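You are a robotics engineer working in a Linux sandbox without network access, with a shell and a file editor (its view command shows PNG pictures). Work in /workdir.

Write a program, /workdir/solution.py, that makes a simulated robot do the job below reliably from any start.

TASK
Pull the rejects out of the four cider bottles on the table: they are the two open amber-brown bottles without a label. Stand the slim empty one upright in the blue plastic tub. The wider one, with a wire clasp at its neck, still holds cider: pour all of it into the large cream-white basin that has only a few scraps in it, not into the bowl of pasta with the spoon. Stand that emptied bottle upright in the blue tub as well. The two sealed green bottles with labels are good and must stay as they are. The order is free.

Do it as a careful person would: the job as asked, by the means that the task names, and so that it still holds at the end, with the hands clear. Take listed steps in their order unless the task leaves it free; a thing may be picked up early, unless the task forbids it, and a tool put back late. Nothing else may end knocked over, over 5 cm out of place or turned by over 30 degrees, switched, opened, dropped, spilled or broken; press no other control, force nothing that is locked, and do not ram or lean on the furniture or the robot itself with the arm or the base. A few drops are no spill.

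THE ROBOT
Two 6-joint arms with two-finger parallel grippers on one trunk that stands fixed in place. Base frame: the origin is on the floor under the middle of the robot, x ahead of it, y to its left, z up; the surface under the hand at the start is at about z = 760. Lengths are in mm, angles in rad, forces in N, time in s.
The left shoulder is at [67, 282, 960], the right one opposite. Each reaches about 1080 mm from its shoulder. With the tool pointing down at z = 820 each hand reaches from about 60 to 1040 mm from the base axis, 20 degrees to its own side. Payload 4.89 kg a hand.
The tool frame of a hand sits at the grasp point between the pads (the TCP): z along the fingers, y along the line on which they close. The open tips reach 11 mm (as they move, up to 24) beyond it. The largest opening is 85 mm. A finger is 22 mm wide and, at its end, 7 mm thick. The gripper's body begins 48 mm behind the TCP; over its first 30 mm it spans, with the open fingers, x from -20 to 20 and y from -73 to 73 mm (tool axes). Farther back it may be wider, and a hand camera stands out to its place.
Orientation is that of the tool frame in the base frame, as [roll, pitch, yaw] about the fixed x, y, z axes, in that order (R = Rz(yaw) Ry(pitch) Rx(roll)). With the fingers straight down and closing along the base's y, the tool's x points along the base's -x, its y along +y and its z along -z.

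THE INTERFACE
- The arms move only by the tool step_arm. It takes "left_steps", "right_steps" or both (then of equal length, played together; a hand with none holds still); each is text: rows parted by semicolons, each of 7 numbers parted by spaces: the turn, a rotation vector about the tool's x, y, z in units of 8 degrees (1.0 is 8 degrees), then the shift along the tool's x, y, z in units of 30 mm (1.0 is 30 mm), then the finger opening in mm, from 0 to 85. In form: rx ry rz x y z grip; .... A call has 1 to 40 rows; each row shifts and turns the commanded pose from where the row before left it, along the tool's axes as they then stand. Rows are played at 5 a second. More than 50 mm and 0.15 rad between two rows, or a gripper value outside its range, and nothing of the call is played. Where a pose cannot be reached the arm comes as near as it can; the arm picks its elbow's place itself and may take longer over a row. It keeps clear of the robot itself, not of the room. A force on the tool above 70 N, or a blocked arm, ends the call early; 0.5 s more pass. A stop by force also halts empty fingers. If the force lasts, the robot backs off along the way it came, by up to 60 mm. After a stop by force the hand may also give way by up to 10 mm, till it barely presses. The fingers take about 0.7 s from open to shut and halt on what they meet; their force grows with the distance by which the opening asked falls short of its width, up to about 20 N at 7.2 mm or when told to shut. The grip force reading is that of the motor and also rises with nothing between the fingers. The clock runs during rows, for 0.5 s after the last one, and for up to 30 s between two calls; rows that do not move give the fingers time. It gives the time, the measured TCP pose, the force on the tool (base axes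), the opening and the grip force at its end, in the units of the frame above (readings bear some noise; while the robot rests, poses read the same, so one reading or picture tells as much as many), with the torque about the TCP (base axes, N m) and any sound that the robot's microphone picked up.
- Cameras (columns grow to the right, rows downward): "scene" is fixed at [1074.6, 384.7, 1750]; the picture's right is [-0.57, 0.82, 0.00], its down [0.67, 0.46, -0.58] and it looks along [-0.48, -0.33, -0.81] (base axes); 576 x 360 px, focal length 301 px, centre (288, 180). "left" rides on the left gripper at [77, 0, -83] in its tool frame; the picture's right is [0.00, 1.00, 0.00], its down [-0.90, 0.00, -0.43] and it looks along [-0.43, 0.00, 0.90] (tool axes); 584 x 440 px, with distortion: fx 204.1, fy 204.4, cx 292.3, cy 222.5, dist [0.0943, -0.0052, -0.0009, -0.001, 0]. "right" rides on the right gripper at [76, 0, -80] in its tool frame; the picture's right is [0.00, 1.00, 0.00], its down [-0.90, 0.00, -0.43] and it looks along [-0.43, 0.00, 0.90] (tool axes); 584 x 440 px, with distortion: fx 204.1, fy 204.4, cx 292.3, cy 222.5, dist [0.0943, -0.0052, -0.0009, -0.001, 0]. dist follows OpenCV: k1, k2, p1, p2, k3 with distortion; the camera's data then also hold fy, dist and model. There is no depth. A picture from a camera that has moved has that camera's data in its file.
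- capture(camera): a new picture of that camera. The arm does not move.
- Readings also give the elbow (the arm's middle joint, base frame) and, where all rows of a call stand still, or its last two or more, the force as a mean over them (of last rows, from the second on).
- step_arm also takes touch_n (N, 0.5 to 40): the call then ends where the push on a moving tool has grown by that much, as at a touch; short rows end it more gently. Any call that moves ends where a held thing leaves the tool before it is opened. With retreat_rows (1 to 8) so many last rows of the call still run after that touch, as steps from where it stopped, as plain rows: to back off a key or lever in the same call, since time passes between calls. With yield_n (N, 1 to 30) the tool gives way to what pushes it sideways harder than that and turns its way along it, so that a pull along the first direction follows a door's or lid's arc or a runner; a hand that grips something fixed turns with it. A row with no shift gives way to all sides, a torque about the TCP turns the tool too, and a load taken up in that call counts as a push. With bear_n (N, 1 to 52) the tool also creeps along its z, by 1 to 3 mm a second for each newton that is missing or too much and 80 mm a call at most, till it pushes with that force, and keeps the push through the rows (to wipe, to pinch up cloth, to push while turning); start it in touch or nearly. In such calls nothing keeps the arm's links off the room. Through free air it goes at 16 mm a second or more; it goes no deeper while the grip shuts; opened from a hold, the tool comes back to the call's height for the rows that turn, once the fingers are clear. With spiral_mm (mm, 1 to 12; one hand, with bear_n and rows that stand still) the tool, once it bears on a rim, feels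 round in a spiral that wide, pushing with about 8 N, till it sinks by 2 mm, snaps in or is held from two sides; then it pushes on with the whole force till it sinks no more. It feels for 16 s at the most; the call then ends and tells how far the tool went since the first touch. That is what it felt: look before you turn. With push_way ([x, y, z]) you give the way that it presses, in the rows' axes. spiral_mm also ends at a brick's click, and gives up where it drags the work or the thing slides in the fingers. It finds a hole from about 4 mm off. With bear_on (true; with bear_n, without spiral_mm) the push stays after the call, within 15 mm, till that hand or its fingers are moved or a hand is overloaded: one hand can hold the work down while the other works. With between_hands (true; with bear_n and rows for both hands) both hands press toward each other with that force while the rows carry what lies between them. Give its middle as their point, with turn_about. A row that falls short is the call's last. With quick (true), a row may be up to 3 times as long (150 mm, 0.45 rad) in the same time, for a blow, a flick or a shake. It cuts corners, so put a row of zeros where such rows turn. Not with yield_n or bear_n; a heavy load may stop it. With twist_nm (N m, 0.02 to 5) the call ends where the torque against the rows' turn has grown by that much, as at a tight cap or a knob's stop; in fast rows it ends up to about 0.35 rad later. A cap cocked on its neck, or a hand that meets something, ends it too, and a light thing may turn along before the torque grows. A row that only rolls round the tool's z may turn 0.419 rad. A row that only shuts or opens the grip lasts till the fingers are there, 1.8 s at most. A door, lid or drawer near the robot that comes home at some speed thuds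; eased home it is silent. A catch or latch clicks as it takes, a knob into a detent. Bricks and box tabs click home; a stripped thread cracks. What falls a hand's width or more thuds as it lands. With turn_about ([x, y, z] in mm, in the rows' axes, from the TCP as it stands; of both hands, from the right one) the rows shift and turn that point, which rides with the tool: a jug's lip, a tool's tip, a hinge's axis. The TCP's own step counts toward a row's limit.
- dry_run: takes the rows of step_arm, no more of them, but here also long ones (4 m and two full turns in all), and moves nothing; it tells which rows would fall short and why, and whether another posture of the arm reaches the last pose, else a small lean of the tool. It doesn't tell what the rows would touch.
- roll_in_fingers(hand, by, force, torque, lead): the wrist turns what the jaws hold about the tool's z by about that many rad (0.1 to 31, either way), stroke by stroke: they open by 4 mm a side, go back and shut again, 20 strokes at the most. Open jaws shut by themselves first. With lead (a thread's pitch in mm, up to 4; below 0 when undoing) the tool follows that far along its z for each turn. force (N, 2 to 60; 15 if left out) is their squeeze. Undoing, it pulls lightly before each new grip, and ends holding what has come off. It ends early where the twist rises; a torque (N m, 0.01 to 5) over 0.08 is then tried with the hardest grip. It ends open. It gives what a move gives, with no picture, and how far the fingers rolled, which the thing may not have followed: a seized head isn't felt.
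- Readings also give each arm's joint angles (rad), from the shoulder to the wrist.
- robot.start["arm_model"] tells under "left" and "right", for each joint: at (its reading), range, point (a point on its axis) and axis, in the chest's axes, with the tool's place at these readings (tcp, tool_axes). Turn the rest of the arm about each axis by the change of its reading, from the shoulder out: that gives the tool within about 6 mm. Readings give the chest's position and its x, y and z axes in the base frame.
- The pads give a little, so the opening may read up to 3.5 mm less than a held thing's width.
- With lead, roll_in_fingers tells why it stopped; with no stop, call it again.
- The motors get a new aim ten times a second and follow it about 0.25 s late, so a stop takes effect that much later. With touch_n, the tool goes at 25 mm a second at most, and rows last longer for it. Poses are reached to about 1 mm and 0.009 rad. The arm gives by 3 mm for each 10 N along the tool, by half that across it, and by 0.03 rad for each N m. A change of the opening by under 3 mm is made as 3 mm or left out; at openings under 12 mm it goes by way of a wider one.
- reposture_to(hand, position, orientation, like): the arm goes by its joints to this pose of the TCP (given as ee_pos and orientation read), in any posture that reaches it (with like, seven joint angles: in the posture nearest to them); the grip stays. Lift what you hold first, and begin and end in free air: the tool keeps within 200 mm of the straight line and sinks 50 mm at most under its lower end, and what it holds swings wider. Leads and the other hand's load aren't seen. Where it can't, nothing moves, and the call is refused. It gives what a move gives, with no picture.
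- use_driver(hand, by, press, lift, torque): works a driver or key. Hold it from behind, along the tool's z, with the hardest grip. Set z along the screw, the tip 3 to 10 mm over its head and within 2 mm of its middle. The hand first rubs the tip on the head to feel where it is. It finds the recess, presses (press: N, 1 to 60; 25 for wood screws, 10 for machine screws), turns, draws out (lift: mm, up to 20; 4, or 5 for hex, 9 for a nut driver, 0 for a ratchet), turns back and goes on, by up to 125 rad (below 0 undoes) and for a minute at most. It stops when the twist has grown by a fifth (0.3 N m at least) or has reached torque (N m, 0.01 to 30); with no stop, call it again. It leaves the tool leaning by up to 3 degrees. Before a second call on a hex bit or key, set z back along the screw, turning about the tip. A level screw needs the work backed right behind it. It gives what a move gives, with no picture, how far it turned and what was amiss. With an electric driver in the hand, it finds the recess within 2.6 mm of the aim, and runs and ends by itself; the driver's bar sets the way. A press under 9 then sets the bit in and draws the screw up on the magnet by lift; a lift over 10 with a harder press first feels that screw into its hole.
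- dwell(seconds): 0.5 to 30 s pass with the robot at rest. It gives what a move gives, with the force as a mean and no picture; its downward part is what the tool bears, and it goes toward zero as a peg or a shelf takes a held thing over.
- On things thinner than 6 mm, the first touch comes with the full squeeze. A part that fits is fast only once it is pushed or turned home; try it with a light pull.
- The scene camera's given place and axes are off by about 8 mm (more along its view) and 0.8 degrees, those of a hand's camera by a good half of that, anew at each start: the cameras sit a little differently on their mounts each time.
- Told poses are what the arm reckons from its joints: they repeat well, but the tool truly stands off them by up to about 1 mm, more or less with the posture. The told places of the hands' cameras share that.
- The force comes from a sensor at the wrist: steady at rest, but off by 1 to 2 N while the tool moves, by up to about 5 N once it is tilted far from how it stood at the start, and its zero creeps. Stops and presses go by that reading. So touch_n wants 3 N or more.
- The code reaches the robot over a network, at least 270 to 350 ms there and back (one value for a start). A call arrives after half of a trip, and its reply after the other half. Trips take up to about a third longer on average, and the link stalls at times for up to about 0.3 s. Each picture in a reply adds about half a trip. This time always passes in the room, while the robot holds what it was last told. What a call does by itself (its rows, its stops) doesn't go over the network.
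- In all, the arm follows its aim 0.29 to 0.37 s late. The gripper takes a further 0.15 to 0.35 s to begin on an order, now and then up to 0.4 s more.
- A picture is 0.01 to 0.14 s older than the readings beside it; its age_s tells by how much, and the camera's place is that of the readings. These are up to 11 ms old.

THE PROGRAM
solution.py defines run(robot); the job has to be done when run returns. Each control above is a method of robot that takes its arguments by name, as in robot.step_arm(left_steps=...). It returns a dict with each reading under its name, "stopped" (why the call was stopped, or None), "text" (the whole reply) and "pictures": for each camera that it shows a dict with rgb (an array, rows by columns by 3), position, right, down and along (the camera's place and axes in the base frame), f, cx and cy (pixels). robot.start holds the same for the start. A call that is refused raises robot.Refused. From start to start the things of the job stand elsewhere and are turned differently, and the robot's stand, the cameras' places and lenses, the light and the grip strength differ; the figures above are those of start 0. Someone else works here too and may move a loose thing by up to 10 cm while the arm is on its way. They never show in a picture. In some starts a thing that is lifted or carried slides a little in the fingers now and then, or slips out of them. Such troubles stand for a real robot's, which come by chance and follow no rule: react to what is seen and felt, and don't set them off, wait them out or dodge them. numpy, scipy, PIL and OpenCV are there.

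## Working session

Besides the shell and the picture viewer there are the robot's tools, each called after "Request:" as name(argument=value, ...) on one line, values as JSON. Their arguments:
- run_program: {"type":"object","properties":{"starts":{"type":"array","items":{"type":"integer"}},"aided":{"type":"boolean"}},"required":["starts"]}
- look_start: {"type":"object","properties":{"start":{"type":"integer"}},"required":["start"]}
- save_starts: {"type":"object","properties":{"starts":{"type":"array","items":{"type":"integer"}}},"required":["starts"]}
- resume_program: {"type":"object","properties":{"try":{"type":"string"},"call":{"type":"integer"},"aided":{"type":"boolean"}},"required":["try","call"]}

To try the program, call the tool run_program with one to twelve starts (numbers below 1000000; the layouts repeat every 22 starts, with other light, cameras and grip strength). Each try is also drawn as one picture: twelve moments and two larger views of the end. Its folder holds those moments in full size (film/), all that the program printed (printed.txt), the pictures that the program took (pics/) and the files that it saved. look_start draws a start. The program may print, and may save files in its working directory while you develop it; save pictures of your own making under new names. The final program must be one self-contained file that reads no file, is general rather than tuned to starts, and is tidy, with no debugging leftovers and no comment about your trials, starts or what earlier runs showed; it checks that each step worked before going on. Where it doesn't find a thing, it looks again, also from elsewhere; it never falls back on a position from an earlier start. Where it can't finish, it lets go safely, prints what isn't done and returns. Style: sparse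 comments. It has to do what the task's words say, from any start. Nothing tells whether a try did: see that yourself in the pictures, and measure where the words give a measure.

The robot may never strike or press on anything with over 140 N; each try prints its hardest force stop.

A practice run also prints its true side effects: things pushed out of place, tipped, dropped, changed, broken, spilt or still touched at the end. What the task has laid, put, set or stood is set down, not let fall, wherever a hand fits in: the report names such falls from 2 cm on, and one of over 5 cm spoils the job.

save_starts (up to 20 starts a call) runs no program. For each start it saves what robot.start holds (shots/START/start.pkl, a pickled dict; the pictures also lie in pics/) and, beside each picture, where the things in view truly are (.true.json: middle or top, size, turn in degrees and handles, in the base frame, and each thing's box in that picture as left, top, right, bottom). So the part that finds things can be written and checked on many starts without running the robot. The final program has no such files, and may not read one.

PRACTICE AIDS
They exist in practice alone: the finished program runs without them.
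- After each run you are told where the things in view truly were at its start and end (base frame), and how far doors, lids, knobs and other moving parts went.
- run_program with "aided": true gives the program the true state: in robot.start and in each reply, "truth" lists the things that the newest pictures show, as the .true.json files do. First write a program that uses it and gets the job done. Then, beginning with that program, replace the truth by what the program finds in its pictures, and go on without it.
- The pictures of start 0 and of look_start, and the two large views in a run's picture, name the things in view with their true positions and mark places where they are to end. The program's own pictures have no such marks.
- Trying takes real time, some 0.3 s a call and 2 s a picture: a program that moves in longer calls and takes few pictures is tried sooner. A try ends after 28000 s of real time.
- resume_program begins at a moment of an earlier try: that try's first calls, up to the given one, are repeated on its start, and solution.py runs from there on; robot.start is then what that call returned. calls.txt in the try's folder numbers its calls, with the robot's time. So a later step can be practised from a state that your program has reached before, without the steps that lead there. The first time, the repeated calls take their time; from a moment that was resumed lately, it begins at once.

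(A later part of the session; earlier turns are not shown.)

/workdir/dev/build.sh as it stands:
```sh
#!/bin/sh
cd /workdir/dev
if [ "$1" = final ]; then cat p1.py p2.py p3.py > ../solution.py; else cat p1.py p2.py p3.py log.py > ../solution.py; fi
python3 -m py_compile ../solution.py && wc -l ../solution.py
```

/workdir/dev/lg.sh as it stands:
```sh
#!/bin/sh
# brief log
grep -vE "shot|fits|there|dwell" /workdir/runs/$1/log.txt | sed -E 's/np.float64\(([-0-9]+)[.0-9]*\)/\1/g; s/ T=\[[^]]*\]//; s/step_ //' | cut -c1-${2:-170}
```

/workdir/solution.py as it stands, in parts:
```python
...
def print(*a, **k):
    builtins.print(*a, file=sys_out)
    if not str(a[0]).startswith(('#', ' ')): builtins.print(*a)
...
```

```bash
cd /workdir; for r in runs/015_start*; do echo == $r; grep -E "^(DEV|No longer|Trying|Done|Not)|poured|grip G" $r/log.txt | cut -c1-150; grep -B3 "^No longer" $r/log.txt | grep fits | sed 's/.*|//'; done; dev/lg.sh 015_start1 150 | tail -75
```

```text
== runs/015_start1
   grip Grip(hand='left', kind='slim', yaw=np.float64(-27.02180546867153), pitch=0.0, height=206.0) [897.5 -10.1 760. ]
DEV moves slim [899.  -8. 760.] -> [880.  44. 760.]
No longer where it was: slim
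   grip Grip(hand='left', kind='wide', yaw=np.float64(3.383880964997802), pitch=20.0, height=128.0) [944.5 286.6 760. ]
   poured 1.8 (np.float64(-52.28480880597314), 1, 0)
   grip Grip(hand='right', kind='slim', yaw=np.float64(29.358542430224933), pitch=0.0, height=206.0) [879.   45.8 760. ]
Done.
 same ba 0.99 pa 1.00 tu 0.97 gr 0.88 gr 0.93 sl 0.06 wi 1.00
== runs/015_start12
   grip Grip(hand='left', kind='slim', yaw=np.float64(-28.313747851786037), pitch=0.0, height=206.0) [912.6 -39.1 760. ]
DEV moves slim [910. -38. 760.] -> [963. -55. 760.]
No longer where it was: slim
   grip Grip(hand='left', kind='wide', yaw=np.float64(0.8854072793356362), pitch=20.0, height=128.0) [994.2 236.2 760. ]
   poured 1.2 (np.float64(-53.38551744563023), 1, 50)
   grip Grip(hand='left', kind='slim', yaw=np.float64(-27.77523984887537), pitch=0.0, height=206.0) [961.4 -55.  760. ]
Done.
 same ba 0.98 pa 1.00 tu 0.96 gr 0.85 gr 0.63 sl -0.40 wi 0.99
== runs/015_start14
   grip Grip(hand='left', kind='slim', yaw=np.float64(-30.091718308798384), pitch=0.0, height=206.0) [889.7 -60.1 760. ]
DEV moves slim [888. -60. 760.] -> [828. -26. 760.]
No longer where it was: slim
   grip Grip(hand='left', kind='wide', yaw=np.float64(-0.8662212112823349), pitch=15.0, height=122.0) [1055.2  406.6  760. ]
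   poured 1.1 (np.float64(-56.740496996824675), 1, 0)
   grip Grip(hand='left', kind='slim', yaw=np.float64(-30.243675621879326), pitch=0.0, height=206.0) [828.  -26.9 760. ]
Done.
 same ba 0.99 pa 1.00 tu 0.98 gr 0.97 gr 0.80 sl 0.03 wi 0.99
== runs/015_start20
   grip Grip(hand='left', kind='slim', yaw=np.float64(-23.89088989634088), pitch=0.0, height=206.0) [953.4  25.7 760. ]
DEV moves slim [954.  24. 760.] -> [894.  44. 760.]
No longer where it was: slim
   grip Grip(hand='left', kind='wide', yaw=np.float64(-2.1904490188405106), pitch=20.0, height=128.0) [996.6 288.3 760. ]
   poured 1.4 (np.float64(-48.10034986135311), 1, 0)
   grip Grip(hand='left', kind='slim', yaw=np.float64(-30.256959342009626), pitch=0.0, height=206.0) [894.7  44.5 760. ]
Done.
 same ba 0.97 pa 1.00 tu 0.98 gr 0.69 gr 0.88 sl 0.04 wi 0.84
== runs/015_start4
   grip Grip(hand='left', kind='slim', yaw=np.float64(-22.652536910679075), pitch=0.0, height=206.0) [877.7  81.2 760. ]
DEV moves slim [876.  80. 760.] -> [937.  55. 760.]
No longer where it was: slim
   grip Grip(hand='left', kind='wide', yaw=np.float64(-47.464350347251), pitch=20.0, height=128.0) [944.7 336.7 760. ]
   poured 1.4 (np.float64(-49.9086091522139), 1, 0)
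   grip Grip(hand='left', kind='slim', yaw=np.float64(-40.71152365397971), pitch=0.0, height=206.0) [935.9  55.5 760. ]
Done.
 same ba 0.96 pa 1.00 tu 0.97 gr 0.87 gr 0.89 sl -0.61 wi 1.00
== runs/015_start9
   grip Grip(hand='left', kind='wide', yaw=np.float64(33.31385587108213), pitch=20.0, height=122.0) [946.4 288.5 760. ]
DEV moves wide [941. 285. 760.] -> [1010.  311.  760.]
No longer where it was: wide
   grip Grip(hand='left', kind='wide', yaw=np.float64(-18.686401905862457), pitch=15.0, height=122.0) [1013.4  306.9  760. ]
   poured 1.4 (np.float64(-52.17513951729157), 1, 0)
   grip Grip(hand='left', kind='slim', yaw=np.float64(1.0239594725935142), pitch=10.0, height=206.0) [861.3 -20.5 760. ]
Done.
 same ba 0.98 pa 0.98 tu 0.95 gr 0.58 gr 1.00 sl 0.95 wi 0.06
#23 t=61.7 close_in<g l p=[894.0, -8.1, 966.8] F=[2.1, -2.6, -0.1] w=56.6 0.0  
   grip Grip(hand='left', kind='slim', yaw=-27, pitch=0.0, height=206.0) [897.5 -10.1 760. ]
#24 t=63.8 set_fingers<pick l p=[894.0, -8.0, 966.9] F=[2.3, -2.3, 0.1] w=26.5 44.2  
      TRUE slim [896.0, -9.0, 879.0] yaw 114.0 tilt 0
#25 t=67.1 pick l p=[893.6, -7.9, 1066.7] F=[2.3, -3.0, -3.6] w=26.5 44.3  
      TRUE slim held off [0. 0. 3.] tilt off 0
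DEV moves slim [899.  -8. 760.] -> [880.  44. 760.]
#26 t=72.6 travel<stand l p=[876.4, 43.3, 1125.7] F=[2.7, -3.1, -3.1] w=26.5 43.7  
#29 t=83.2 stand l p=[877.2, 43.7, 966.8] F=[2.1, -2.8, 0.7] w=26.5 43.9 stopped in row 31 (left hand): the force on the tool changed by as much as  
#30 t=85.3 set_fingers<stand l p=[877.2, 43.7, 966.8] F=[2.5, -3.2, 0.2] w=56.9 0.1  
      TRUE slim [879.0, 44.0, 879.0] yaw 149.0 tilt 0
#31 t=87.7 stand l p=[877.1, 44.1, 1002.0] F=[2.4, -3.2, -0.5] w=56.9 0.1  
#32 t=90.0 stand l p=[876.0, 43.7, 1125.4] F=[2.7, -3.7, -0.7] w=56.9 0.1  
#33 t=94.6 travel l p=[609.0, 1.1, 1198.8] F=[1.5, -1.8, -1.0] w=56.9 0.1  
#34 t=103.8 travel<pick l p=[804.4, 277.9, 1098.4] F=[2.1, -2.9, -0.5] w=85.0 0.1  
   things basin(614,-296 0.68) pasta(871,452 0.55) tub(609,49,163d 0.86) spoon(842,445,284d 0.53) green 1(860,143 0.46) green 2(923,-115 0.42) slim(88
No longer where it was: slim
#38 t=107.2 set_fingers<recover l p=[804.4, 277.9, 1098.3] F=[1.8, -2.8, -0.9] w=85.0 0.0  
#39 t=108.7 recover l p=[804.1, 277.7, 1109.5] F=[2.3, -2.7, -0.8] w=85.0 0.1  
#43 t=114.3 travel<look_for l p=[559.9, 279.7, 1249.4] F=[1.8, -2.1, -0.8] w=85.0 0.1  
#47 t=119.6 travel<look_for l p=[610.1, 0.2, 1199.2] F=[1.2, -1.8, -0.7] w=85.0 0.1  
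   things basin(614,-296 0.68) pasta(871,452 0.55) tub(609,49,163d 0.86) spoon(842,445,284d 0.53) green 1(860,143 0.46) green 2(923,-115 0.42) slim(88
#49 t=128.1 travel<pick l p=[805.7, 277.3, 1098.4] F=[1.8, -3.2, -0.4] w=85.0 0.1  
#53 t=132.1 close_in<g l p=[859.5, 280.4, 987.9] F=[2.2, -3.2, 0.1] w=85.0 0.0  
#57 t=136.0 close_in<g l p=[942.8, 286.2, 967.4] F=[1.9, -3.1, -0.5] w=85.0 0.0  
#61 t=139.1 close_in<g l p=[942.6, 286.4, 973.3] F=[2.0, -2.9, -0.5] w=85.0 0.0  
#62 t=144.3 close_in<g l p=[943.0, 286.5, 887.6] F=[1.8, -2.9, -0.1] w=85.0 0.0  
   grip Grip(hand='left', kind='wide', yaw=3, pitch=20.0, height=128.0) [944.5 286.6 760. ]
#63 t=146.9 set_fingers<pick l p=[942.9, 286.9, 888.0] F=[3.0, -0.8, 0.2] w=79.6 43.5  
      TRUE wide [944.0, 287.0, 885.0] yaw -91.0 tilt 0
#64 t=150.1 pick<handle l p=[942.5, 287.0, 987.0] F=[2.1, -3.1, -7.6] w=79.6 43.3  
      TRUE wide held off [0. 0. 0.] tilt off 0
#65 t=161.5 travel<pour l p=[508.9, -185.7, 1160.5] F=[1.6, -2.1, -7.7] w=79.6 43.2  
#66 t=164.4 travel<pour l p=[498.7, -295.3, 1062.8] F=[1.7, -2.1, -7.7] w=79.6 43.5  
#70 t=171.3 tilt<pour l p=[501.9, -382.0, 1022.7] F=[1.8, -1.9, -7.2] w=79.6 43.8  
#73 t=181.5 tilt<pour l p=[473.8, -404.5, 960.1] F=[2.0, -1.6, -7.8] w=79.6 43.8  
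#74 t=190.6 tilt<pour l p=[508.0, -376.7, 1011.7] F=[2.5, -2.8, -5.8] w=79.6 43.6  
      TRUE wide held off [0. 0. 3.] tilt off 0
#78 t=206.8 tilt<pour l p=[499.2, -294.7, 1063.7] F=[1.3, -2.4, -6.2] w=79.6 43.1  
      TRUE wide held off [0. 0. 0.] tilt off 0
   poured 1.8 (-52, 1, 0)
#80 t=223.9 travel<stand l p=[560.0, 63.7, 1054.6] F=[1.5, -2.2, -6.1] w=79.6 43.3  
#83 t=234.5 stand<handle l p=[562.3, 63.8, 894.4] F=[1.7, -3.0, -4.0] w=79.6 43.1 stopped in row 31 (left hand): the force on the tool changed by as m
      TRUE tub [609.0, 49.0, 807.0] yaw -16.0 tilt 0
#84 t=236.4 set_fingers<stand l p=[562.3, 63.8, 894.6] F=[1.9, -2.7, -1.2] w=85.0 0.0  
      TRUE wide [563.0, 63.0, 891.0] yaw -130.0 tilt 0
#85 t=238.9 stand<handle l p=[561.8, 64.0, 929.1] F=[2.0, -2.6, -0.5] w=85.0 0.0  
#86 t=241.1 stand<handle l p=[560.6, 63.7, 1054.2] F=[1.8, -2.8, -1.5] w=85.0 0.1  
#87 t=255.6 travel<work_with l p=[560.2, 280.3, 1249.0] F=[1.0, -2.6, -1.2] w=85.0 0.0  
#88 t=259.9 repos reposture<work_with l p=[520.3, 640.5, 1280.0] F=[0.3, -1.5, -1.1] w=85.0 0.0  
#89 t=264.2 repos reposture<work_with r p=[560.0, -280.1, 1249.9] F=[0.4, -1.8, -0.6] w=85.0 0.1  
#90 t=269.1 travel<pick r p=[756.2, -28.8, 1176.8] F=[2.2, -2.8, -1.3] w=56.6 0.0  
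#94 t=273.3 close_in<g r p=[804.2, -2.6, 1066.4] F=[1.8, -3.2, -1.7] w=56.6 0.0  
#98 t=277.3 close_in<g r p=[875.4, 44.2, 1045.9] F=[2.3, -2.9, -1.5] w=56.2 0.1  
#102 t=280.4 close_in<g r p=[875.1, 44.6, 1052.2] F=[1.9, -2.1, -1.3] w=56.6 0.1  
#103 t=285.7 close_in<g r p=[875.9, 43.3, 965.7] F=[2.6, -2.2, -1.3] w=56.6 0.1  
   grip Grip(hand='right', kind='slim', yaw=29, pitch=0.0, height=206.0) [879.   45.8 760. ]
#104 t=287.7 set_fingers<pick r p=[875.9, 43.2, 965.9] F=[2.4, -2.5, -0.8] w=25.7 43.8  
#105 t=291.0 pick<handle r p=[875.6, 43.0, 1065.4] F=[2.2, -2.9, -4.2] w=25.7 43.8  
      TRUE slim held off [0. 0. 3.] tilt off 0
#106 t=296.7 travel<stand r p=[655.8, 30.9, 1131.9] F=[3.7, -1.3, -4.8] w=25.7 43.7  
#109 t=307.3 stand<handle r p=[655.1, 29.7, 972.1] F=[2.0, -1.4, -2.2] w=25.7 43.7 stopped in row 30 (right hand): the force on the tool changed by as
      TRUE tub [608.0, 50.0, 807.0] yaw -16.0 tilt 0
      TRUE wide [562.0, 64.0, 891.0] yaw -129.0 tilt 0
#110 t=309.3 set_fingers<stand r p=[655.1, 29.7, 972.1] F=[2.6, -1.5, -2.4] w=56.2 0.1  
      TRUE slim [656.0, 31.0, 885.0] yaw -163.0 tilt 0
      TRUE tub [607.0, 49.0, 807.0] yaw -16.0 tilt 0
      TRUE wide [561.0, 63.0, 892.0] yaw -129.0 tilt 0
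#111 t=311.7 stand<handle r p=[655.2, 29.6, 1007.3] F=[3.1, -1.1, -2.8] w=56.2 0.0  
#112 t=314.0 stand<handle r p=[655.1, 30.1, 1132.5] F=[3.4, -0.6, -2.8] w=56.2 0.0  
#113 t=319.4 travel<look_for r p=[559.2, -280.2, 1249.3] F=[0.5, -1.5, -0.2] w=56.2 0.1  
#117 t=324.8 travel<look_for r p=[609.4, -0.1, 1199.4] F=[0.5, -2.2, 0.2] w=56.2 0.1  
   things basin(614,-296 0.68) pasta(871,452 0.55) tub(609,49,163d 0.86) spoon(842,445,284d 0.53) green 1(860,143 0.46) green 2(923,-115 0.42) slim(65
Done.
real 1513
```

View /workdir/runs/015_start9/film.png

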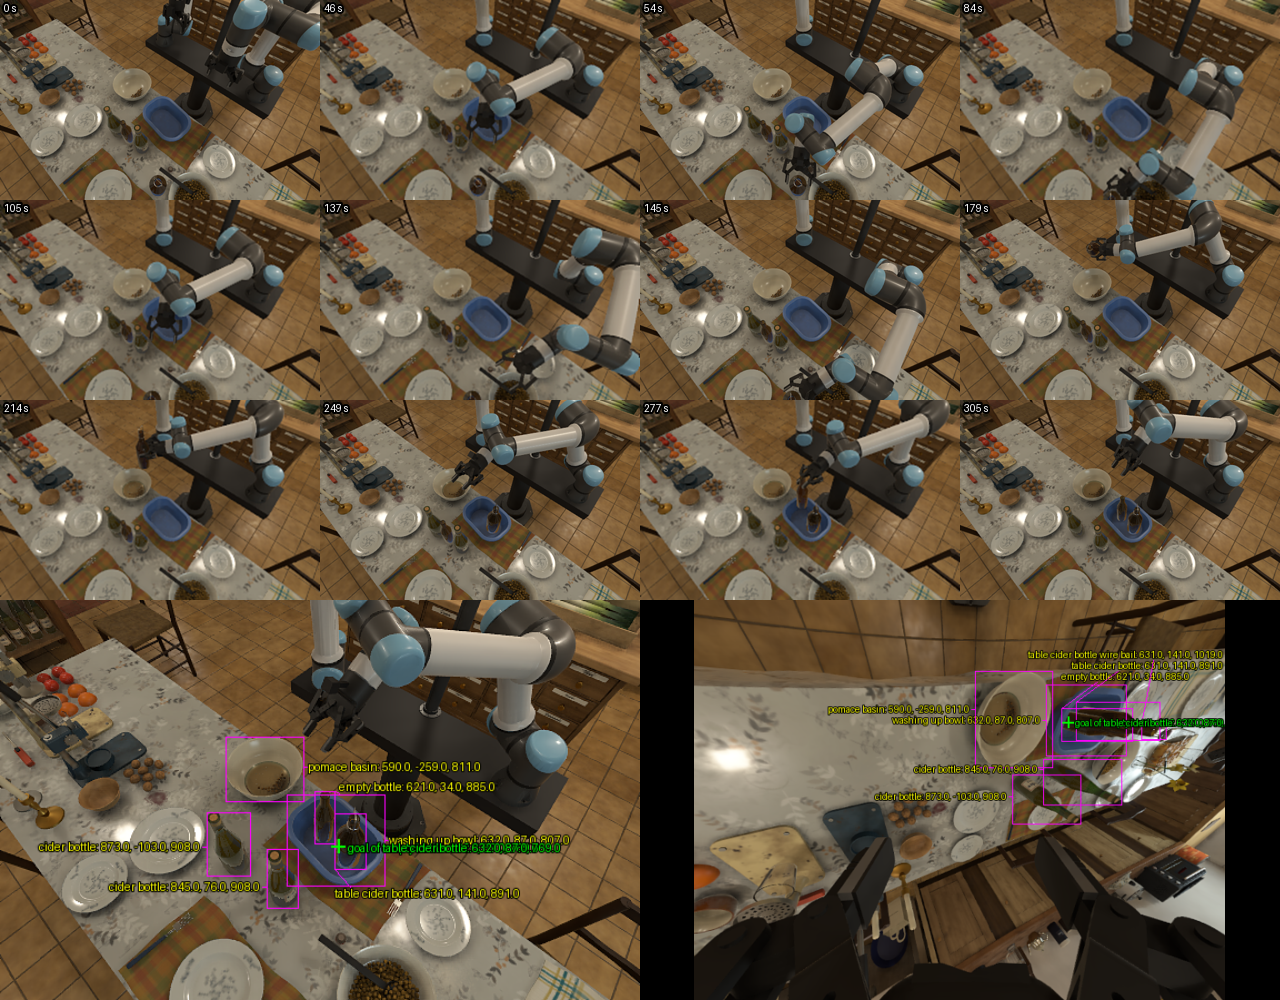

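```bash
cd /workdir; dev/build.sh final; awk 'length>120{print FILENAME": "FNR": "length}' solution.py; python3 -m pyflakes solution.py 2>&1 | head; python3 - <<'EOF'
import ast,re
s=open('/workdir/solution.py').read(); t=ast.parse(s)
names=[n.name for n in ast.walk(t) if isinstance(n,(ast.FunctionDef,ast.ClassDef))]+[x.id for n in t.body if isinstance(n,ast.Assign) for x in n.targets if isinstance(x,ast.Name)]+[a.name for n in t.body if isinstance(n,(ast.Import,ast.ImportFrom)) for a in n.names]
print('used once:',[n for n in names if len(re.findall(r'\b'+n+r'\b',s))<2])
print([l.strip() for l in s.splitlines() if '#' in l])
EOF
sed -n '/^def route/,/^# ----/p' solution.py; sed -n '/    # ---- looking/,/    # ---- handling/p' solution.py; sed -n '/    # ---- the whole of it/,$p' solution.py
```

```text
1070 ../solution.py
python3.13: No module named pyflakes
used once: ['run', 'numpy']
["# Outlines of the round things as (height, radius), and the spoon's handle as (height, distance from its bowl's axis).", '# ---------------------------------------------------------------- geometry', '# ---------------------------------------------------------------- cameras', '# ---------------------------------------------------------------- finding things', '# The dark ring of the mouth tells the distance best.', '# The slim outline fits only the slim bottle well, while the wide one covers both.', '# ---------------------------------------------------------------- the arms and the room around them', '# ---------------------------------------------------------------- planning the handling', '# ---------------------------------------------------------------- the job', '# ---- moving', '# ---- looking', '# ---- handling', '# ---- the whole of it', "# A basin beyond this arm's reach is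 left to the other one, which takes the bottle from the tub."]
def route(hand, start, goal, balls, obstacles, step):
    """A short way with room to spare, through three poses that may be drawn back and lifted; None if there is none."""
    def vias(share):
        p, R = between(start, goal, [share])[0]
        back = unit((base_of(hand) - p) * (1, 1, 0))
        poses = [(p + by * back + lift * UP, R) for by, lift in product(*DETOURS)]
        return list(compress(poses, room(hand, poses, balls, obstacles) > least))

    def leg_cost(a, b):
        gaps = room(hand, line(a, b, step=24), balls, obstacles)
        if gaps.min() <= least:
            return np.inf
        return np.linalg.norm(b[0] - a[0]) * (1 + 80 * np.exp(-gaps / 12).mean())

    least = np.clip(room(hand, [start, goal], balls, obstacles).min() - 2, -50, -8)
    stages, cost = [[start], vias(0), vias(.5), vias(1), [goal]], np.zeros(1)
    if not all(stages):
        return None
    for here, there in zip(stages, stages[1:]):
        cost = cost[..., None] + [[leg_cost(a, b) for b in there] for a in here]
    best = np.unravel_index(np.argmin(cost), cost.shape)
    return line(*[stage[i] for stage, i in zip(stages, best)], step=step) if cost[best] < np.inf else None


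# ---------------------------------------------------------------- planning the handling
    # ---- looking

    def picture(self, camera):
        return self.robot.capture(camera=camera)['pictures'][camera]

    def arms(self, camera):
        """Balls around the parts of the robot that may stand in this camera's view."""
        return [whole_arm(hand, self.pose(hand), self.balls(hand)) if hand == self.hand
                else placed_at(self.balls(hand), self.pose(hand)) for hand in SIDE if hand != camera]

    def view(self, camera):
        return View(self.picture(camera), self.fix[camera], self.mount.get(camera), self.opening.get(camera),
                    self.arms(camera))

    def first_look(self):
        """Calibrate the cameras and find everything."""
        pictures = {hand: [self.robot.start['pictures'][hand]] for hand in SIDE}
        for pose in (watching_pose('right', 680, 220, 1260, 0, 35), watching_pose('right', *POST)):
            self.play(line(self.pose('right'), pose), 'right')
            pictures['right'].append(self.picture('right'))
        self.work_with('left')
        pictures['left'].append(self.picture('left'))
        self.go(working_pose('left', *LOOKOUTS[0]))
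        pictures['left'].append(self.picture('left'))
        self.fix = {hand: calibrate_mount(self.mount[hand], pictures[hand]) for hand in SIDE}
        views = [View(picture, self.fix[hand], self.mount[hand]) for hand in SIDE for picture in pictures[hand]]
        self.things = find_all(views)
        for lookout in LOOKOUTS[1:]:
            if any(thing.score < SURE[thing.kind] for thing in self.things.values()):
                self.travel(working_pose('left', *lookout))
                views.append(self.view('left'))
                self.things = find_all(views)
        for thing in self.things.values():
            if thing.kind in ('wide', 'slim', 'tub', 'basin') and thing.score < .6 * SURE[thing.kind]:
                raise Trouble(f'nothing that fits "{thing.kind}" is in sight')
        scene = self.picture('scene')
        self.fix['scene'] = calibrate_scene(scene, list(self.things.values()), self.arms('scene'))
        self.earlier = [View(scene, self.fix['scene'], hidden_by=self.arms('scene')),
                        View(pictures['right'][-1], self.fix['right'], self.mount['right'])]

    def neighbours(self, name):
        """The standing bottles that this thing cannot be taken for."""
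        others = without(self.things, name, self.held)
        return [other for other in others if other.kind in BOTTLES and self.things[name].kind in BOTTLES]

    def search_area(self, thing):
        """A bottle in the tub goes where the tub goes; anything else stays near its last place."""
        if thing.foot[2] == TUB_FLOOR:
            return np.r_[self.things['tub'].foot[:2], TUB_FLOOR], 66
        return thing.foot, 130

    def follow(self, name, views):
        """True if this thing is seen to stand elsewhere now; its place is then updated."""
        thing = self.things[name]
        now = find(thing.kind, views, *self.search_area(thing), self.neighbours(name))
        shifted = apart(now.foot, thing.foot) > (22 if thing.kind == 'green' else 12)
        turned = abs((now.yaw - thing.yaw + 90) % 180 - 90) > 8
        if not (shifted or turned) or now.score < max(SURE[now.kind], fit(thing, views) + .12):
            return False
        self.things[name] = now
        if name == 'pasta':
            self.things['spoon'] = find_spoon(now, views)
        return True

    def look_round(self):
        """Views from every free camera, and the names of what has been moved since the last ones."""
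        views = [self.view(camera) for camera in ('scene', OTHER[self.hand], self.hand)[:2 if self.grip else 3]]
        pairs, moved = list(zip(views, self.earlier)), []
        self.earlier = [view.patched(earlier) for view, earlier in pairs] + views[len(pairs):2]
        for name in [name for name in self.things if name not in ('spoon', self.held)]:
            thing = self.things[name]
            same, to_take = sameness(thing, pairs), name in GRIPS and not in_tub(self.things, name)
            if same < UNCHANGED[thing.kind] and self.follow(name, views) or to_take and same < GONE:
                moved.append(name)
                if to_take:
                    self.unsure.add(name)
        return views, moved

    def check_places(self):
        views, moved = self.look_round()
        if moved:
            raise Moved(', '.join(moved))
        return views

    def spot(self, kind, views):
        """Whether this bottle is seen standing, near its last place or anywhere on the table."""
        for middle, half in (self.search_area(self.things[kind]), (TABLE_MIDDLE, TABLE_HALF)):
            found = find(kind, views, middle, half, self.neighbours(kind))
            if found.score > SURE[kind]:
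                self.things[kind] = found
                found.foot[2] = TUB_FLOOR if in_tub(self.things, kind) else TABLE
                return True
        return False

    def look_for(self, *kinds):
        """Find bottles again, from more places until there is no doubt; forget those that stand nowhere."""
        self.travel(working_pose(self.hand, *READY))
        views, _ = self.look_round()
        self.unsure.update(kind for kind in kinds if kind in self.things)
        for lookout in LOOKOUTS:
            self.travel(working_pose(self.hand, *lookout))
            views.append(self.view(self.hand))
            self.unsure = {kind for kind in sorted(self.unsure) if not self.spot(kind, views)}
            if not self.unsure:
                return
        for kind in self.unsure:
            print(f'The {kind} bottle is not seen standing anywhere.')
            del self.things[kind]
        self.unsure = set()

    # ---- handling
    # ---- the whole of it

    def stands_in_tub(self, kind):
        return in_tub(self.things, kind) and kind not in (*self.unsure, self.held)

    def left_to_do(self):
        steps = [('pour the cider into the basin', self.emptied),
                 ('stand the wide bottle in the tub', self.stands_in_tub('wide')),
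                 ('stand the slim bottle in the tub', self.stands_in_tub('slim'))]
        return [step for step, done in steps if not done]

    def next_bottle(self):
        """The wide one first, unless it keeps giving trouble."""
        if self.grip:
            return self.grip.kind
        done = {'wide': self.emptied and self.stands_in_tub('wide'), 'slim': self.stands_in_tub('slim')}
        waiting = [kind for kind in done if kind in self.things and not done[kind]]
        return min(waiting, key=lambda kind: self.troubles.count(kind) // 3, default=None)

    def handle(self, kind):
        if not self.grip:
            self.pick(kind)
        if kind == 'wide' and not self.emptied:
            gap, way = plan_pour(self.grip, self.things)
            # A basin beyond this arm's reach is left to the other one, which takes the bottle from the tub.
            if gap >= 0:
                self.pour((self.things['basin'], *way))
        self.stand(self.choose_spots())

    def recover(self):
        """Take the open fingers straight up to above the bottles, as far as the arm reaches, and look again."""
        self.work_with(self.hand or 'left')
        self.set_fingers(self.opening[self.hand])
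        path = line(self.pose(), raised(self.pose(), max(ABOVE_BOTTLES - self.pose()[0][2], 0)), step=12)
        self.play(list(compress(path, posture(self.hand, *map(np.array, zip(*path)))[1])))
        self.look_round()
        self.look_for()

    def work(self):
        self.first_look()
        for _ in range(ATTEMPTS):
            kind = None
            try:
                if self.unsure and not self.grip:
                    self.recover()
                if not self.next_bottle():
                    self.look_for('wide', 'slim')
                kind = self.next_bottle()
                if not kind:
                    return
                self.handle(kind)
            except Moved as change:
                print('No longer where it was:', change)
            except (Trouble, self.robot.Refused) as trouble:
                print('Trying again:', trouble)
                self.troubles.append(kind)
                if kind:
                    self.unsure.add(kind)

    def leave(self):
        """Set down whatever is still held, where it came from or in the tub, and draw the hand back."""
        if self.grip:
            for spots in ([self.things[self.grip.kind].foot], tub_spots(self.things['tub'])):
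                with suppress(Trouble, self.robot.Refused):
                    if self.grip:
                        self.stand(spots)
        if self.unsure and not self.grip:
            with suppress(Trouble, self.robot.Refused):
                self.recover()


def run(robot):
    job = Job(robot)
    try:
        job.work()
    except (Trouble, robot.Refused) as trouble:
        print('Giving up:', trouble)
    job.leave()
    left = job.left_to_do()
    print('Not done: ' + '; '.join(left) if left else 'Done.')
```

Request:
run_program(starts=[44,45,46,47,48,49,50,51,52,53,54,55])

```text
start 44: the program ran to its end; ended at 345 s after 215 calls; force stops 0; side effects: cider bottle tipped; spilled 120 ml or g; cider bottle was dropped, not set down; something was spilt; table cider bottle was let fall 111 cm into its place; picture: runs/016_start44/film.png
truly, at the start (base frame, mm): empty bottle middle [913.0, 71.0, 879.0], turned 111.0 degrees; washing up bowl middle [619.0, 110.0, 807.0], turned 61.0 degrees; table cider bottle middle [944.0, 338.0, 885.0], turned -90.0 degrees; pomace basin middle [588.0, -270.0, 811.0], turned 177.0 degrees; cider bottle middle [847.0, 201.0, 908.0], turned 77.0 degrees; cider bottle middle [846.0, -48.0, 908.0], turned 114.0 degrees; table cider bottle wire bail middle [944.0, 338.0, 1013.0], turned to 0.0 degrees (shut 0.0, open 105.0); table fork middle [591.0, 388.0, 768.0], turned -85.0 degrees; check place mat middle [636.0, 183.0, 761.0], its own corners [[489.0, 413.0, 762.0], [491.0, -29.0, 762.0], [777.0, -40.0, 763.0], [775.0, 402.0, 762.0]], 100% lying open
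truly, at the end (base frame, mm): empty bottle middle [638.0, 153.0, 885.0], turned 100.0 degrees; washing up bowl middle [619.0, 110.0, 807.0], turned 61.0 degrees; table cider bottle middle [477.0, -259.0, 38.0], turned -142.0 degrees; pomace basin middle [585.0, -271.0, 811.0], turned 175.0 degrees; cider bottle middle [847.0, 201.0, 908.0], turned 77.0 degrees; cider bottle middle [846.0, -48.0, 908.0], turned 114.0 degrees
truly, parts that move: table cider bottle wire bail turns from 0 (shut) to 105 (open) degrees: 0 at the start, 0 to 0 on the way, 0 at the end
Trying again: the wide bottle is not in the fingers
Trying again: there is no room to take the wide bottle
Trying again: there is no room to take the wide bottle
Trying again: there is no room to take the wide bottle
Trying again: there is no room to take the wide bottle
Trying again: there is no room to take the wide bottle
Trying again: there is no room to take the wide bottle
Trying again: there is no room to take the wide bottle
Trying again: there is no room to take the wide bottle
Trying again: there is no room to take the wide bottle
Trying again: there is no room to take the wide bottle
Trying again: there is no room to take the wide bottle
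Trying again: there is no room to take the wide bottle
Trying again: there is no room to take the wide bottle
Trying again: there is no room to take the wide bottle
Not done: pour the cider into the basin; stand the wide bottle in the tub

start 45: the program ran to its end; ended at 225 s after 76 calls; force stops 0; side effects: none; picture: runs/016_start45/film.png
truly, at the start (base frame, mm): empty bottle middle [896.0, -8.0, 879.0], turned 114.0 degrees; washing up bowl middle [609.0, 49.0, 808.0], turned -16.0 degrees; table cider bottle middle [944.0, 288.0, 885.0], turned -90.0 degrees; pomace basin middle [614.0, -297.0, 811.0], turned 0.0 degrees; cider bottle middle [857.0, 144.0, 908.0], turned 74.0 degrees; cider bottle middle [923.0, -115.0, 908.0], turned -85.0 degrees
truly, at the end (base frame, mm): empty bottle middle [561.0, 62.0, 885.0], turned 112.0 degrees; washing up bowl middle [613.0, 48.0, 807.0], turned -16.0 degrees; table cider bottle middle [660.0, 33.0, 891.0], turned -120.0 degrees; pomace basin middle [614.0, -297.0, 811.0], turned 0.0 degrees; cider bottle middle [857.0, 144.0, 908.0], turned 74.0 degrees; cider bottle middle [923.0, -115.0, 908.0], turned -85.0 degrees; table cider bottle wire bail middle [661.0, 33.0, 1019.0], turned to 0.0 degrees (shut 0.0, open 105.0)
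truly, parts that move: table cider bottle wire bail turns from 0 (shut) to 105 (open) degrees: 0 at the start, 0 to 0 on the way, 0 at the end
Done.

start 46: the program ran to its end; ended at 275 s after 104 calls; force stops 0; side effects: none; picture: runs/016_start46/film.png
truly, at the start (base frame, mm): empty bottle middle [901.0, -7.0, 879.0], turned -18.0 degrees; washing up bowl middle [709.0, 103.0, 807.0], turned 79.0 degrees; table cider bottle middle [994.0, 338.0, 885.0], turned -90.0 degrees; pomace basin middle [631.0, -304.0, 811.0], turned 8.0 degrees; cider bottle middle [919.0, 164.0, 908.0], turned -35.0 degrees; cider bottle middle [970.0, -100.0, 908.0], turned -90.0 degrees
truly, at the end (base frame, mm): empty bottle middle [714.0, 151.0, 885.0], turned 1.0 degrees; washing up bowl middle [710.0, 100.0, 807.0], turned 79.0 degrees; table cider bottle middle [704.0, 48.0, 891.0], turned -138.0 degrees; pomace basin middle [631.0, -304.0, 811.0], turned 8.0 degrees; cider bottle middle [919.0, 164.0, 908.0], turned -35.0 degrees; cider bottle middle [970.0, -100.0, 908.0], turned -90.0 degrees; table cider bottle wire bail middle [704.0, 48.0, 1019.0], turned to 0.0 degrees (shut 0.0, open 105.0)
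truly, parts that move: table cider bottle wire bail turns from 0 (shut) to 105 (open) degrees: 0 at the start, 0 to 0.1 on the way, 0 at the end
Trying again: the wide bottle is not in the fingers
Done.

start 47: the program ran to its end; ended at 224 s after 77 calls; force stops 0; side effects: none; picture: runs/016_start47/film.png
truly, at the start (base frame, mm): empty bottle middle [866.0, -36.0, 879.0], turned -171.0 degrees; washing up bowl middle [594.0, 58.0, 807.0], turned 83.0 degrees; table cider bottle middle [944.0, 288.0, 885.0], turned -90.0 degrees; pomace basin middle [603.0, -283.0, 811.0], turned 171.0 degrees; cider bottle middle [884.0, 141.0, 908.0], turned 59.0 degrees; cider bottle middle [920.0, -150.0, 908.0], turned -90.0 degrees; table cider bottle wire bail middle [944.0, 288.0, 1013.0], turned to 0.0 degrees (shut 0.0, open 105.0); table fork middle [591.0, 338.0, 768.0], turned -85.0 degrees; side plate middle [614.0, 458.0, 770.0], turned 123.0 degrees; check place mat middle [636.0, 133.0, 761.0], its own corners [[489.0, 363.0, 762.0], [491.0, -80.0, 762.0], [777.0, -90.0, 763.0], [775.0, 352.0, 762.0]], 100% lying open; serving spoon middle [860.0, 376.0, 825.0], turned 6.0 degrees; table cider bottle stopper middle [830.0, 280.0, 771.0], turned -90.0 degrees
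truly, at the end (base frame, mm): empty bottle middle [601.0, 102.0, 885.0], turned -172.0 degrees; washing up bowl middle [593.0, 49.0, 807.0], turned 83.0 degrees; table cider bottle middle [587.0, 0.0, 891.0], turned -156.0 degrees; pomace basin middle [603.0, -283.0, 811.0], turned 171.0 degrees; cider bottle middle [884.0, 141.0, 908.0], turned 59.0 degrees; cider bottle middle [920.0, -150.0, 908.0], turned -90.0 degrees; table cider bottle wire bail middle [587.0, 0.0, 1019.0], turned to 0.0 degrees (shut 0.0, open 105.0)
truly, parts that move: table cider bottle wire bail turns from 0 (shut) to 105 (open) degrees: 0 at the start, 0 to 0 on the way, 0 at the end
Done.

start 48: the program ran to its end; ended at 225 s after 76 calls; force stops 0; side effects: none; picture: runs/016_start48/film.png
truly, at the start (base frame, mm): empty bottle middle [876.0, 83.0, 879.0], turned 53.0 degrees; washing up bowl middle [609.0, 152.0, 808.0], turned -179.0 degrees; table cider bottle middle [944.0, 338.0, 885.0], turned -90.0 degrees; pomace basin middle [620.0, -246.0, 811.0], turned -80.0 degrees; cider bottle middle [899.0, 226.0, 908.0], turned -114.0 degrees; cider bottle middle [920.0, -100.0, 908.0], turned -90.0 degrees; table fork middle [591.0, 388.0, 768.0], turned -85.0 degrees; side plate middle [614.0, 508.0, 770.0], turned 123.0 degrees; table cider bottle wire bail middle [944.0, 338.0, 1013.0], turned to 0.0 degrees (shut 0.0, open 105.0); serving spoon middle [860.0, 426.0, 825.0], turned 6.0 degrees; red wine glass middle [766.0, 716.0, 846.0], turned 144.0 degrees
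truly, at the end (base frame, mm): empty bottle middle [561.0, 153.0, 885.0], turned 83.0 degrees; washing up bowl middle [614.0, 152.0, 807.0], turned -179.0 degrees; table cider bottle middle [664.0, 154.0, 891.0], turned -96.0 degrees; pomace basin middle [620.0, -246.0, 811.0], turned -80.0 degrees; cider bottle middle [899.0, 226.0, 908.0], turned -114.0 degrees; cider bottle middle [920.0, -100.0, 908.0], turned -90.0 degrees; table cider bottle wire bail middle [665.0, 154.0, 1019.0], turned to 0.0 degrees (shut 0.0, open 105.0)
truly, parts that move: table cider bottle wire bail turns from 0 (shut) to 105 (open) degrees: 0 at the start, 0 to 0 on the way, 0 at the end
Done.

start 49: the program ran to its end; ended at 224 s after 77 calls; force stops 0; side effects: none; picture: runs/016_start49/film.png
truly, at the start (base frame, mm): empty bottle middle [875.0, -48.0, 879.0], turned 99.0 degrees; washing up bowl middle [588.0, 92.0, 807.0], turned 66.0 degrees; table cider bottle middle [944.0, 288.0, 885.0], turned -90.0 degrees; pomace basin middle [624.0, -353.0, 811.0], turned 179.0 degrees; cider bottle middle [851.0, 174.0, 908.0], turned -107.0 degrees; cider bottle middle [920.0, -150.0, 908.0], turned -90.0 degrees; table fork middle [591.0, 338.0, 768.0], turned -85.0 degrees; check place mat middle [636.0, 133.0, 762.0], its own corners [[489.0, 363.0, 762.0], [491.0, -79.0, 762.0], [777.0, -90.0, 763.0], [775.0, 352.0, 762.0]], 100% lying open
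truly, at the end (base frame, mm): empty bottle middle [607.0, 136.0, 885.0], turned 107.0 degrees; washing up bowl middle [588.0, 89.0, 807.0], turned 66.0 degrees; table cider bottle middle [568.0, 45.0, 891.0], turned -124.0 degrees; pomace basin middle [624.0, -353.0, 811.0], turned 179.0 degrees; cider bottle middle [851.0, 174.0, 908.0], turned -107.0 degrees; cider bottle middle [920.0, -150.0, 908.0], turned -90.0 degrees; table cider bottle wire bail middle [569.0, 45.0, 1019.0], turned to -0.0 degrees (shut 0.0, open 105.0)
truly, parts that move: table cider bottle wire bail turns from 0 (shut) to 105 (open) degrees: 0 at the start, 0 to 0 on the way, -0 at the end
Done.

start 50: the program ran to its end; ended at 223 s after 76 calls; force stops 0; side effects: none; picture: runs/016_start50/film.png
truly, at the start (base frame, mm): empty bottle middle [853.0, -177.0, 879.0], turned -98.0 degrees; washing up bowl middle [616.0, 81.0, 807.0], turned -10.0 degrees; table cider bottle middle [944.0, 238.0, 885.0], turned -90.0 degrees; pomace basin middle [626.0, -338.0, 811.0], turned 12.0 degrees; cider bottle middle [890.0, 60.0, 908.0], turned 133.0 degrees; cider bottle middle [951.0, -155.0, 908.0], turned 168.0 degrees; table fork middle [591.0, 288.0, 768.0], turned -85.0 degrees; table cider bottle wire bail middle [944.0, 238.0, 1013.0], turned to 0.0 degrees (shut 0.0, open 105.0)
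truly, at the end (base frame, mm): empty bottle middle [565.0, 90.0, 885.0], turned -98.0 degrees; washing up bowl middle [621.0, 80.0, 807.0], turned -10.0 degrees; table cider bottle middle [668.0, 69.0, 891.0], turned -128.0 degrees; pomace basin middle [626.0, -338.0, 811.0], turned 12.0 degrees; cider bottle middle [890.0, 60.0, 908.0], turned 133.0 degrees; cider bottle middle [951.0, -155.0, 908.0], turned 168.0 degrees; table cider bottle wire bail middle [668.0, 70.0, 1019.0], turned to 0.0 degrees (shut 0.0, open 105.0); check place mat middle [636.0, 83.0, 761.0], its own corners [[489.0, 312.0, 762.0], [491.0, -129.0, 762.0], [777.0, -140.0, 763.0], [775.0, 302.0, 762.0]], 100% lying open
truly, parts that move: table cider bottle wire bail turns from 0 (shut) to 105 (open) degrees: 0 at the start, 0 to 0 on the way, 0 at the end
Done.

start 51: the program ran to its end; ended at 212 s after 77 calls; force stops 0; side effects: none; picture: runs/016_start51/film.png
truly, at the start (base frame, mm): empty bottle middle [875.0, 91.0, 879.0], turned -96.0 degrees; washing up bowl middle [629.0, 118.0, 807.0], turned 85.0 degrees; table cider bottle middle [944.0, 338.0, 885.0], turned -90.0 degrees; pomace basin middle [610.0, -210.0, 811.0], turned -90.0 degrees; cider bottle middle [838.0, 225.0, 908.0], turned 75.0 degrees; cider bottle middle [949.0, -63.0, 908.0], turned 164.0 degrees; table fork middle [591.0, 388.0, 768.0], turned -85.0 degrees; side plate middle [614.0, 508.0, 770.0], turned 123.0 degrees; table cider bottle wire bail middle [944.0, 338.0, 1013.0], turned to 0.0 degrees (shut 0.0, open 105.0); check place mat middle [636.0, 184.0, 761.0], its own corners [[489.0, 413.0, 762.0], [491.0, -29.0, 762.0], [777.0, -39.0, 763.0], [775.0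, 403.0, 762.0]], 100% lying open
truly, at the end (base frame, mm): empty bottle middle [632.0, 168.0, 885.0], turned -98.0 degrees; washing up bowl middle [630.0, 115.0, 807.0], turned 85.0 degrees; table cider bottle middle [620.0, 70.0, 891.0], turned -110.0 degrees; pomace basin middle [610.0, -210.0, 811.0], turned -90.0 degrees; cider bottle middle [838.0, 225.0, 908.0], turned 75.0 degrees; cider bottle middle [949.0, -63.0, 908.0], turned 164.0 degrees; table cider bottle wire bail middle [621.0, 70.0, 1019.0], turned to 0.0 degrees (shut 0.0, open 105.0)
truly, parts that move: table cider bottle wire bail turns from 0 (shut) to 105 (open) degrees: 0 at the start, 0 to 0 on the way, 0 at the end
Done.

start 52: the program ran to its end; ended at 221 s after 76 calls; force stops 0; side effects: none; picture: runs/016_start52/film.png
truly, at the start (base frame, mm): empty bottle middle [900.0, 19.0, 879.0], turned 60.0 degrees; washing up bowl middle [654.0, -27.0, 808.0], turned -95.0 degrees; table cider bottle middle [1090.0, 460.0, 885.0], turned 136.0 degrees; pomace basin middle [620.0, -344.0, 811.0], turned -176.0 degrees; cider bottle middle [862.0, 177.0, 908.0], turned -23.0 degrees; cider bottle middle [860.0, -100.0, 908.0], turned 30.0 degrees
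truly, at the end (base frame, mm): empty bottle middle [651.0, -72.0, 887.0], turned 83.0 degrees; washing up bowl middle [654.0, -28.0, 808.0], turned -95.0 degrees; table cider bottle middle [659.0, 25.0, 891.0], turned 110.0 degrees; pomace basin middle [620.0, -344.0, 811.0], turned -176.0 degrees; cider bottle middle [862.0, 177.0, 908.0], turned -23.0 degrees; cider bottle middle [860.0, -100.0, 908.0], turned 30.0 degrees; table cider bottle wire bail middle [659.0, 26.0, 1019.0], turned to 0.0 degrees (shut 0.0, open 105.0)
truly, parts that move: table cider bottle wire bail turns from 0 (shut) to 105 (open) degrees: 0 at the start, 0 to 0 on the way, 0 at the end
Done.

start 53: the program ran to its end; ended at 215 s after 76 calls; force stops 0; side effects: none; picture: runs/016_start53/film.png
truly, at the start (base frame, mm): empty bottle middle [860.0, -20.0, 879.0], turned -90.0 degrees; washing up bowl middle [631.0, 79.0, 807.0], turned 83.0 degrees; table cider bottle middle [944.0, 288.0, 885.0], turned -90.0 degrees; pomace basin middle [590.0, -259.0, 811.0], turned -98.0 degrees; cider bottle middle [845.0, 76.0, 908.0], turned -160.0 degrees; cider bottle middle [873.0, -103.0, 908.0], turned -87.0 degrees
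truly, at the end (base frame, mm): empty bottle middle [625.0, 32.0, 885.0], turned -94.0 degrees; washing up bowl middle [633.0, 87.0, 807.0], turned 82.0 degrees; table cider bottle middle [642.0, 134.0, 891.0], turned -151.0 degrees; pomace basin middle [590.0, -259.0, 811.0], turned -98.0 degrees; cider bottle middle [845.0, 76.0, 908.0], turned -160.0 degrees; cider bottle middle [873.0, -103.0, 908.0], turned -87.0 degrees; table cider bottle wire bail middle [642.0, 134.0, 1019.0], turned to 0.0 degrees (shut 0.0, open 105.0)
truly, parts that move: table cider bottle wire bail turns from 0 (shut) to 105 (open) degrees: 0 at the start, 0 to 0 on the way, 0 at the end
Done.

start 54: the program ran to its end; ended at 261 s after 80 calls; force stops 0; side effects: none; picture: runs/016_start54/film.png
truly, at the start (base frame, mm): empty bottle middle [833.0, 33.0, 879.0], turned -11.0 degrees; washing up bowl middle [613.0, 136.0, 808.0], turned -5.0 degrees; table cider bottle middle [1072.0, 450.0, 885.0], turned -92.0 degrees; pomace basin middle [639.0, -323.0, 811.0], turned -14.0 degrees; cider bottle middle [910.0, 120.0, 908.0], turned -90.0 degrees; cider bottle middle [859.0, -109.0, 908.0], turned -174.0 degrees; table fork middle [591.0, 338.0, 768.0], turned -85.0 degrees
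truly, at the end (base frame, mm): empty bottle middle [660.0, 127.0, 885.0], turned 49.0 degrees; washing up bowl middle [606.0, 138.0, 807.0], turned -5.0 degrees; table cider bottle middle [552.0, 143.0, 892.0], turned -106.0 degrees; pomace basin middle [639.0, -323.0, 811.0], turned -14.0 degrees; cider bottle middle [910.0, 120.0, 908.0], turned -90.0 degrees; cider bottle middle [859.0, -109.0, 908.0], turned -174.0 degrees; table cider bottle wire bail middle [552.0, 143.0, 1019.0], turned to 0.0 degrees (shut 0.0, open 105.0)
truly, parts that move: table cider bottle wire bail turns from 0 (shut) to 105 (open) degrees: 0 at the start, 0 to 0 on the way, 0 at the end
Done.

start 55: the program ran to its end; ended at 231 s after 76 calls; force stops 0; side effects: none; picture: runs/016_start55/film.png
truly, at the start (base frame, mm): empty bottle middle [966.0, 32.0, 879.0], turned -174.0 degrees; washing up bowl middle [645.0, 161.0, 808.0], turned -8.0 degrees; table cider bottle middle [994.0, 288.0, 885.0], turned -90.0 degrees; pomace basin middle [679.0, -288.0, 811.0], turned 99.0 degrees; cider bottle middle [948.0, 144.0, 908.0], turned -23.0 degrees; cider bottle middle [979.0, -108.0, 908.0], turned 25.0 degrees; table fork middle [641.0, 338.0, 768.0], turned -85.0 degrees; check place mat middle [686.0, 134.0, 762.0], its own corners [[539.0, 363.0, 762.0], [541.0, -79.0, 762.0], [827.0, -89.0, 763.0], [825.0, 353.0, 762.0]], 100% lying open
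truly, at the end (base frame, mm): empty bottle middle [593.0, 170.0, 886.0], turned 166.0 degrees; washing up bowl middle [654.0, 160.0, 807.0], turned -7.0 degrees; table cider bottle middle [699.0, 153.0, 891.0], turned -116.0 degrees; pomace basin middle [679.0, -288.0, 811.0], turned 99.0 degrees; cider bottle middle [948.0, 144.0, 908.0], turned -23.0 degrees; cider bottle middle [979.0, -108.0, 908.0], turned 25.0 degrees; table cider bottle wire bail middle [700.0, 153.0, 1019.0], turned to 0.0 degrees (shut 0.0, open 105.0)
truly, parts that move: table cider bottle wire bail turns from 0 (shut) to 105 (open) degrees: 0 at the start, 0 to 0 on the way, 0 at the end
Done.
```

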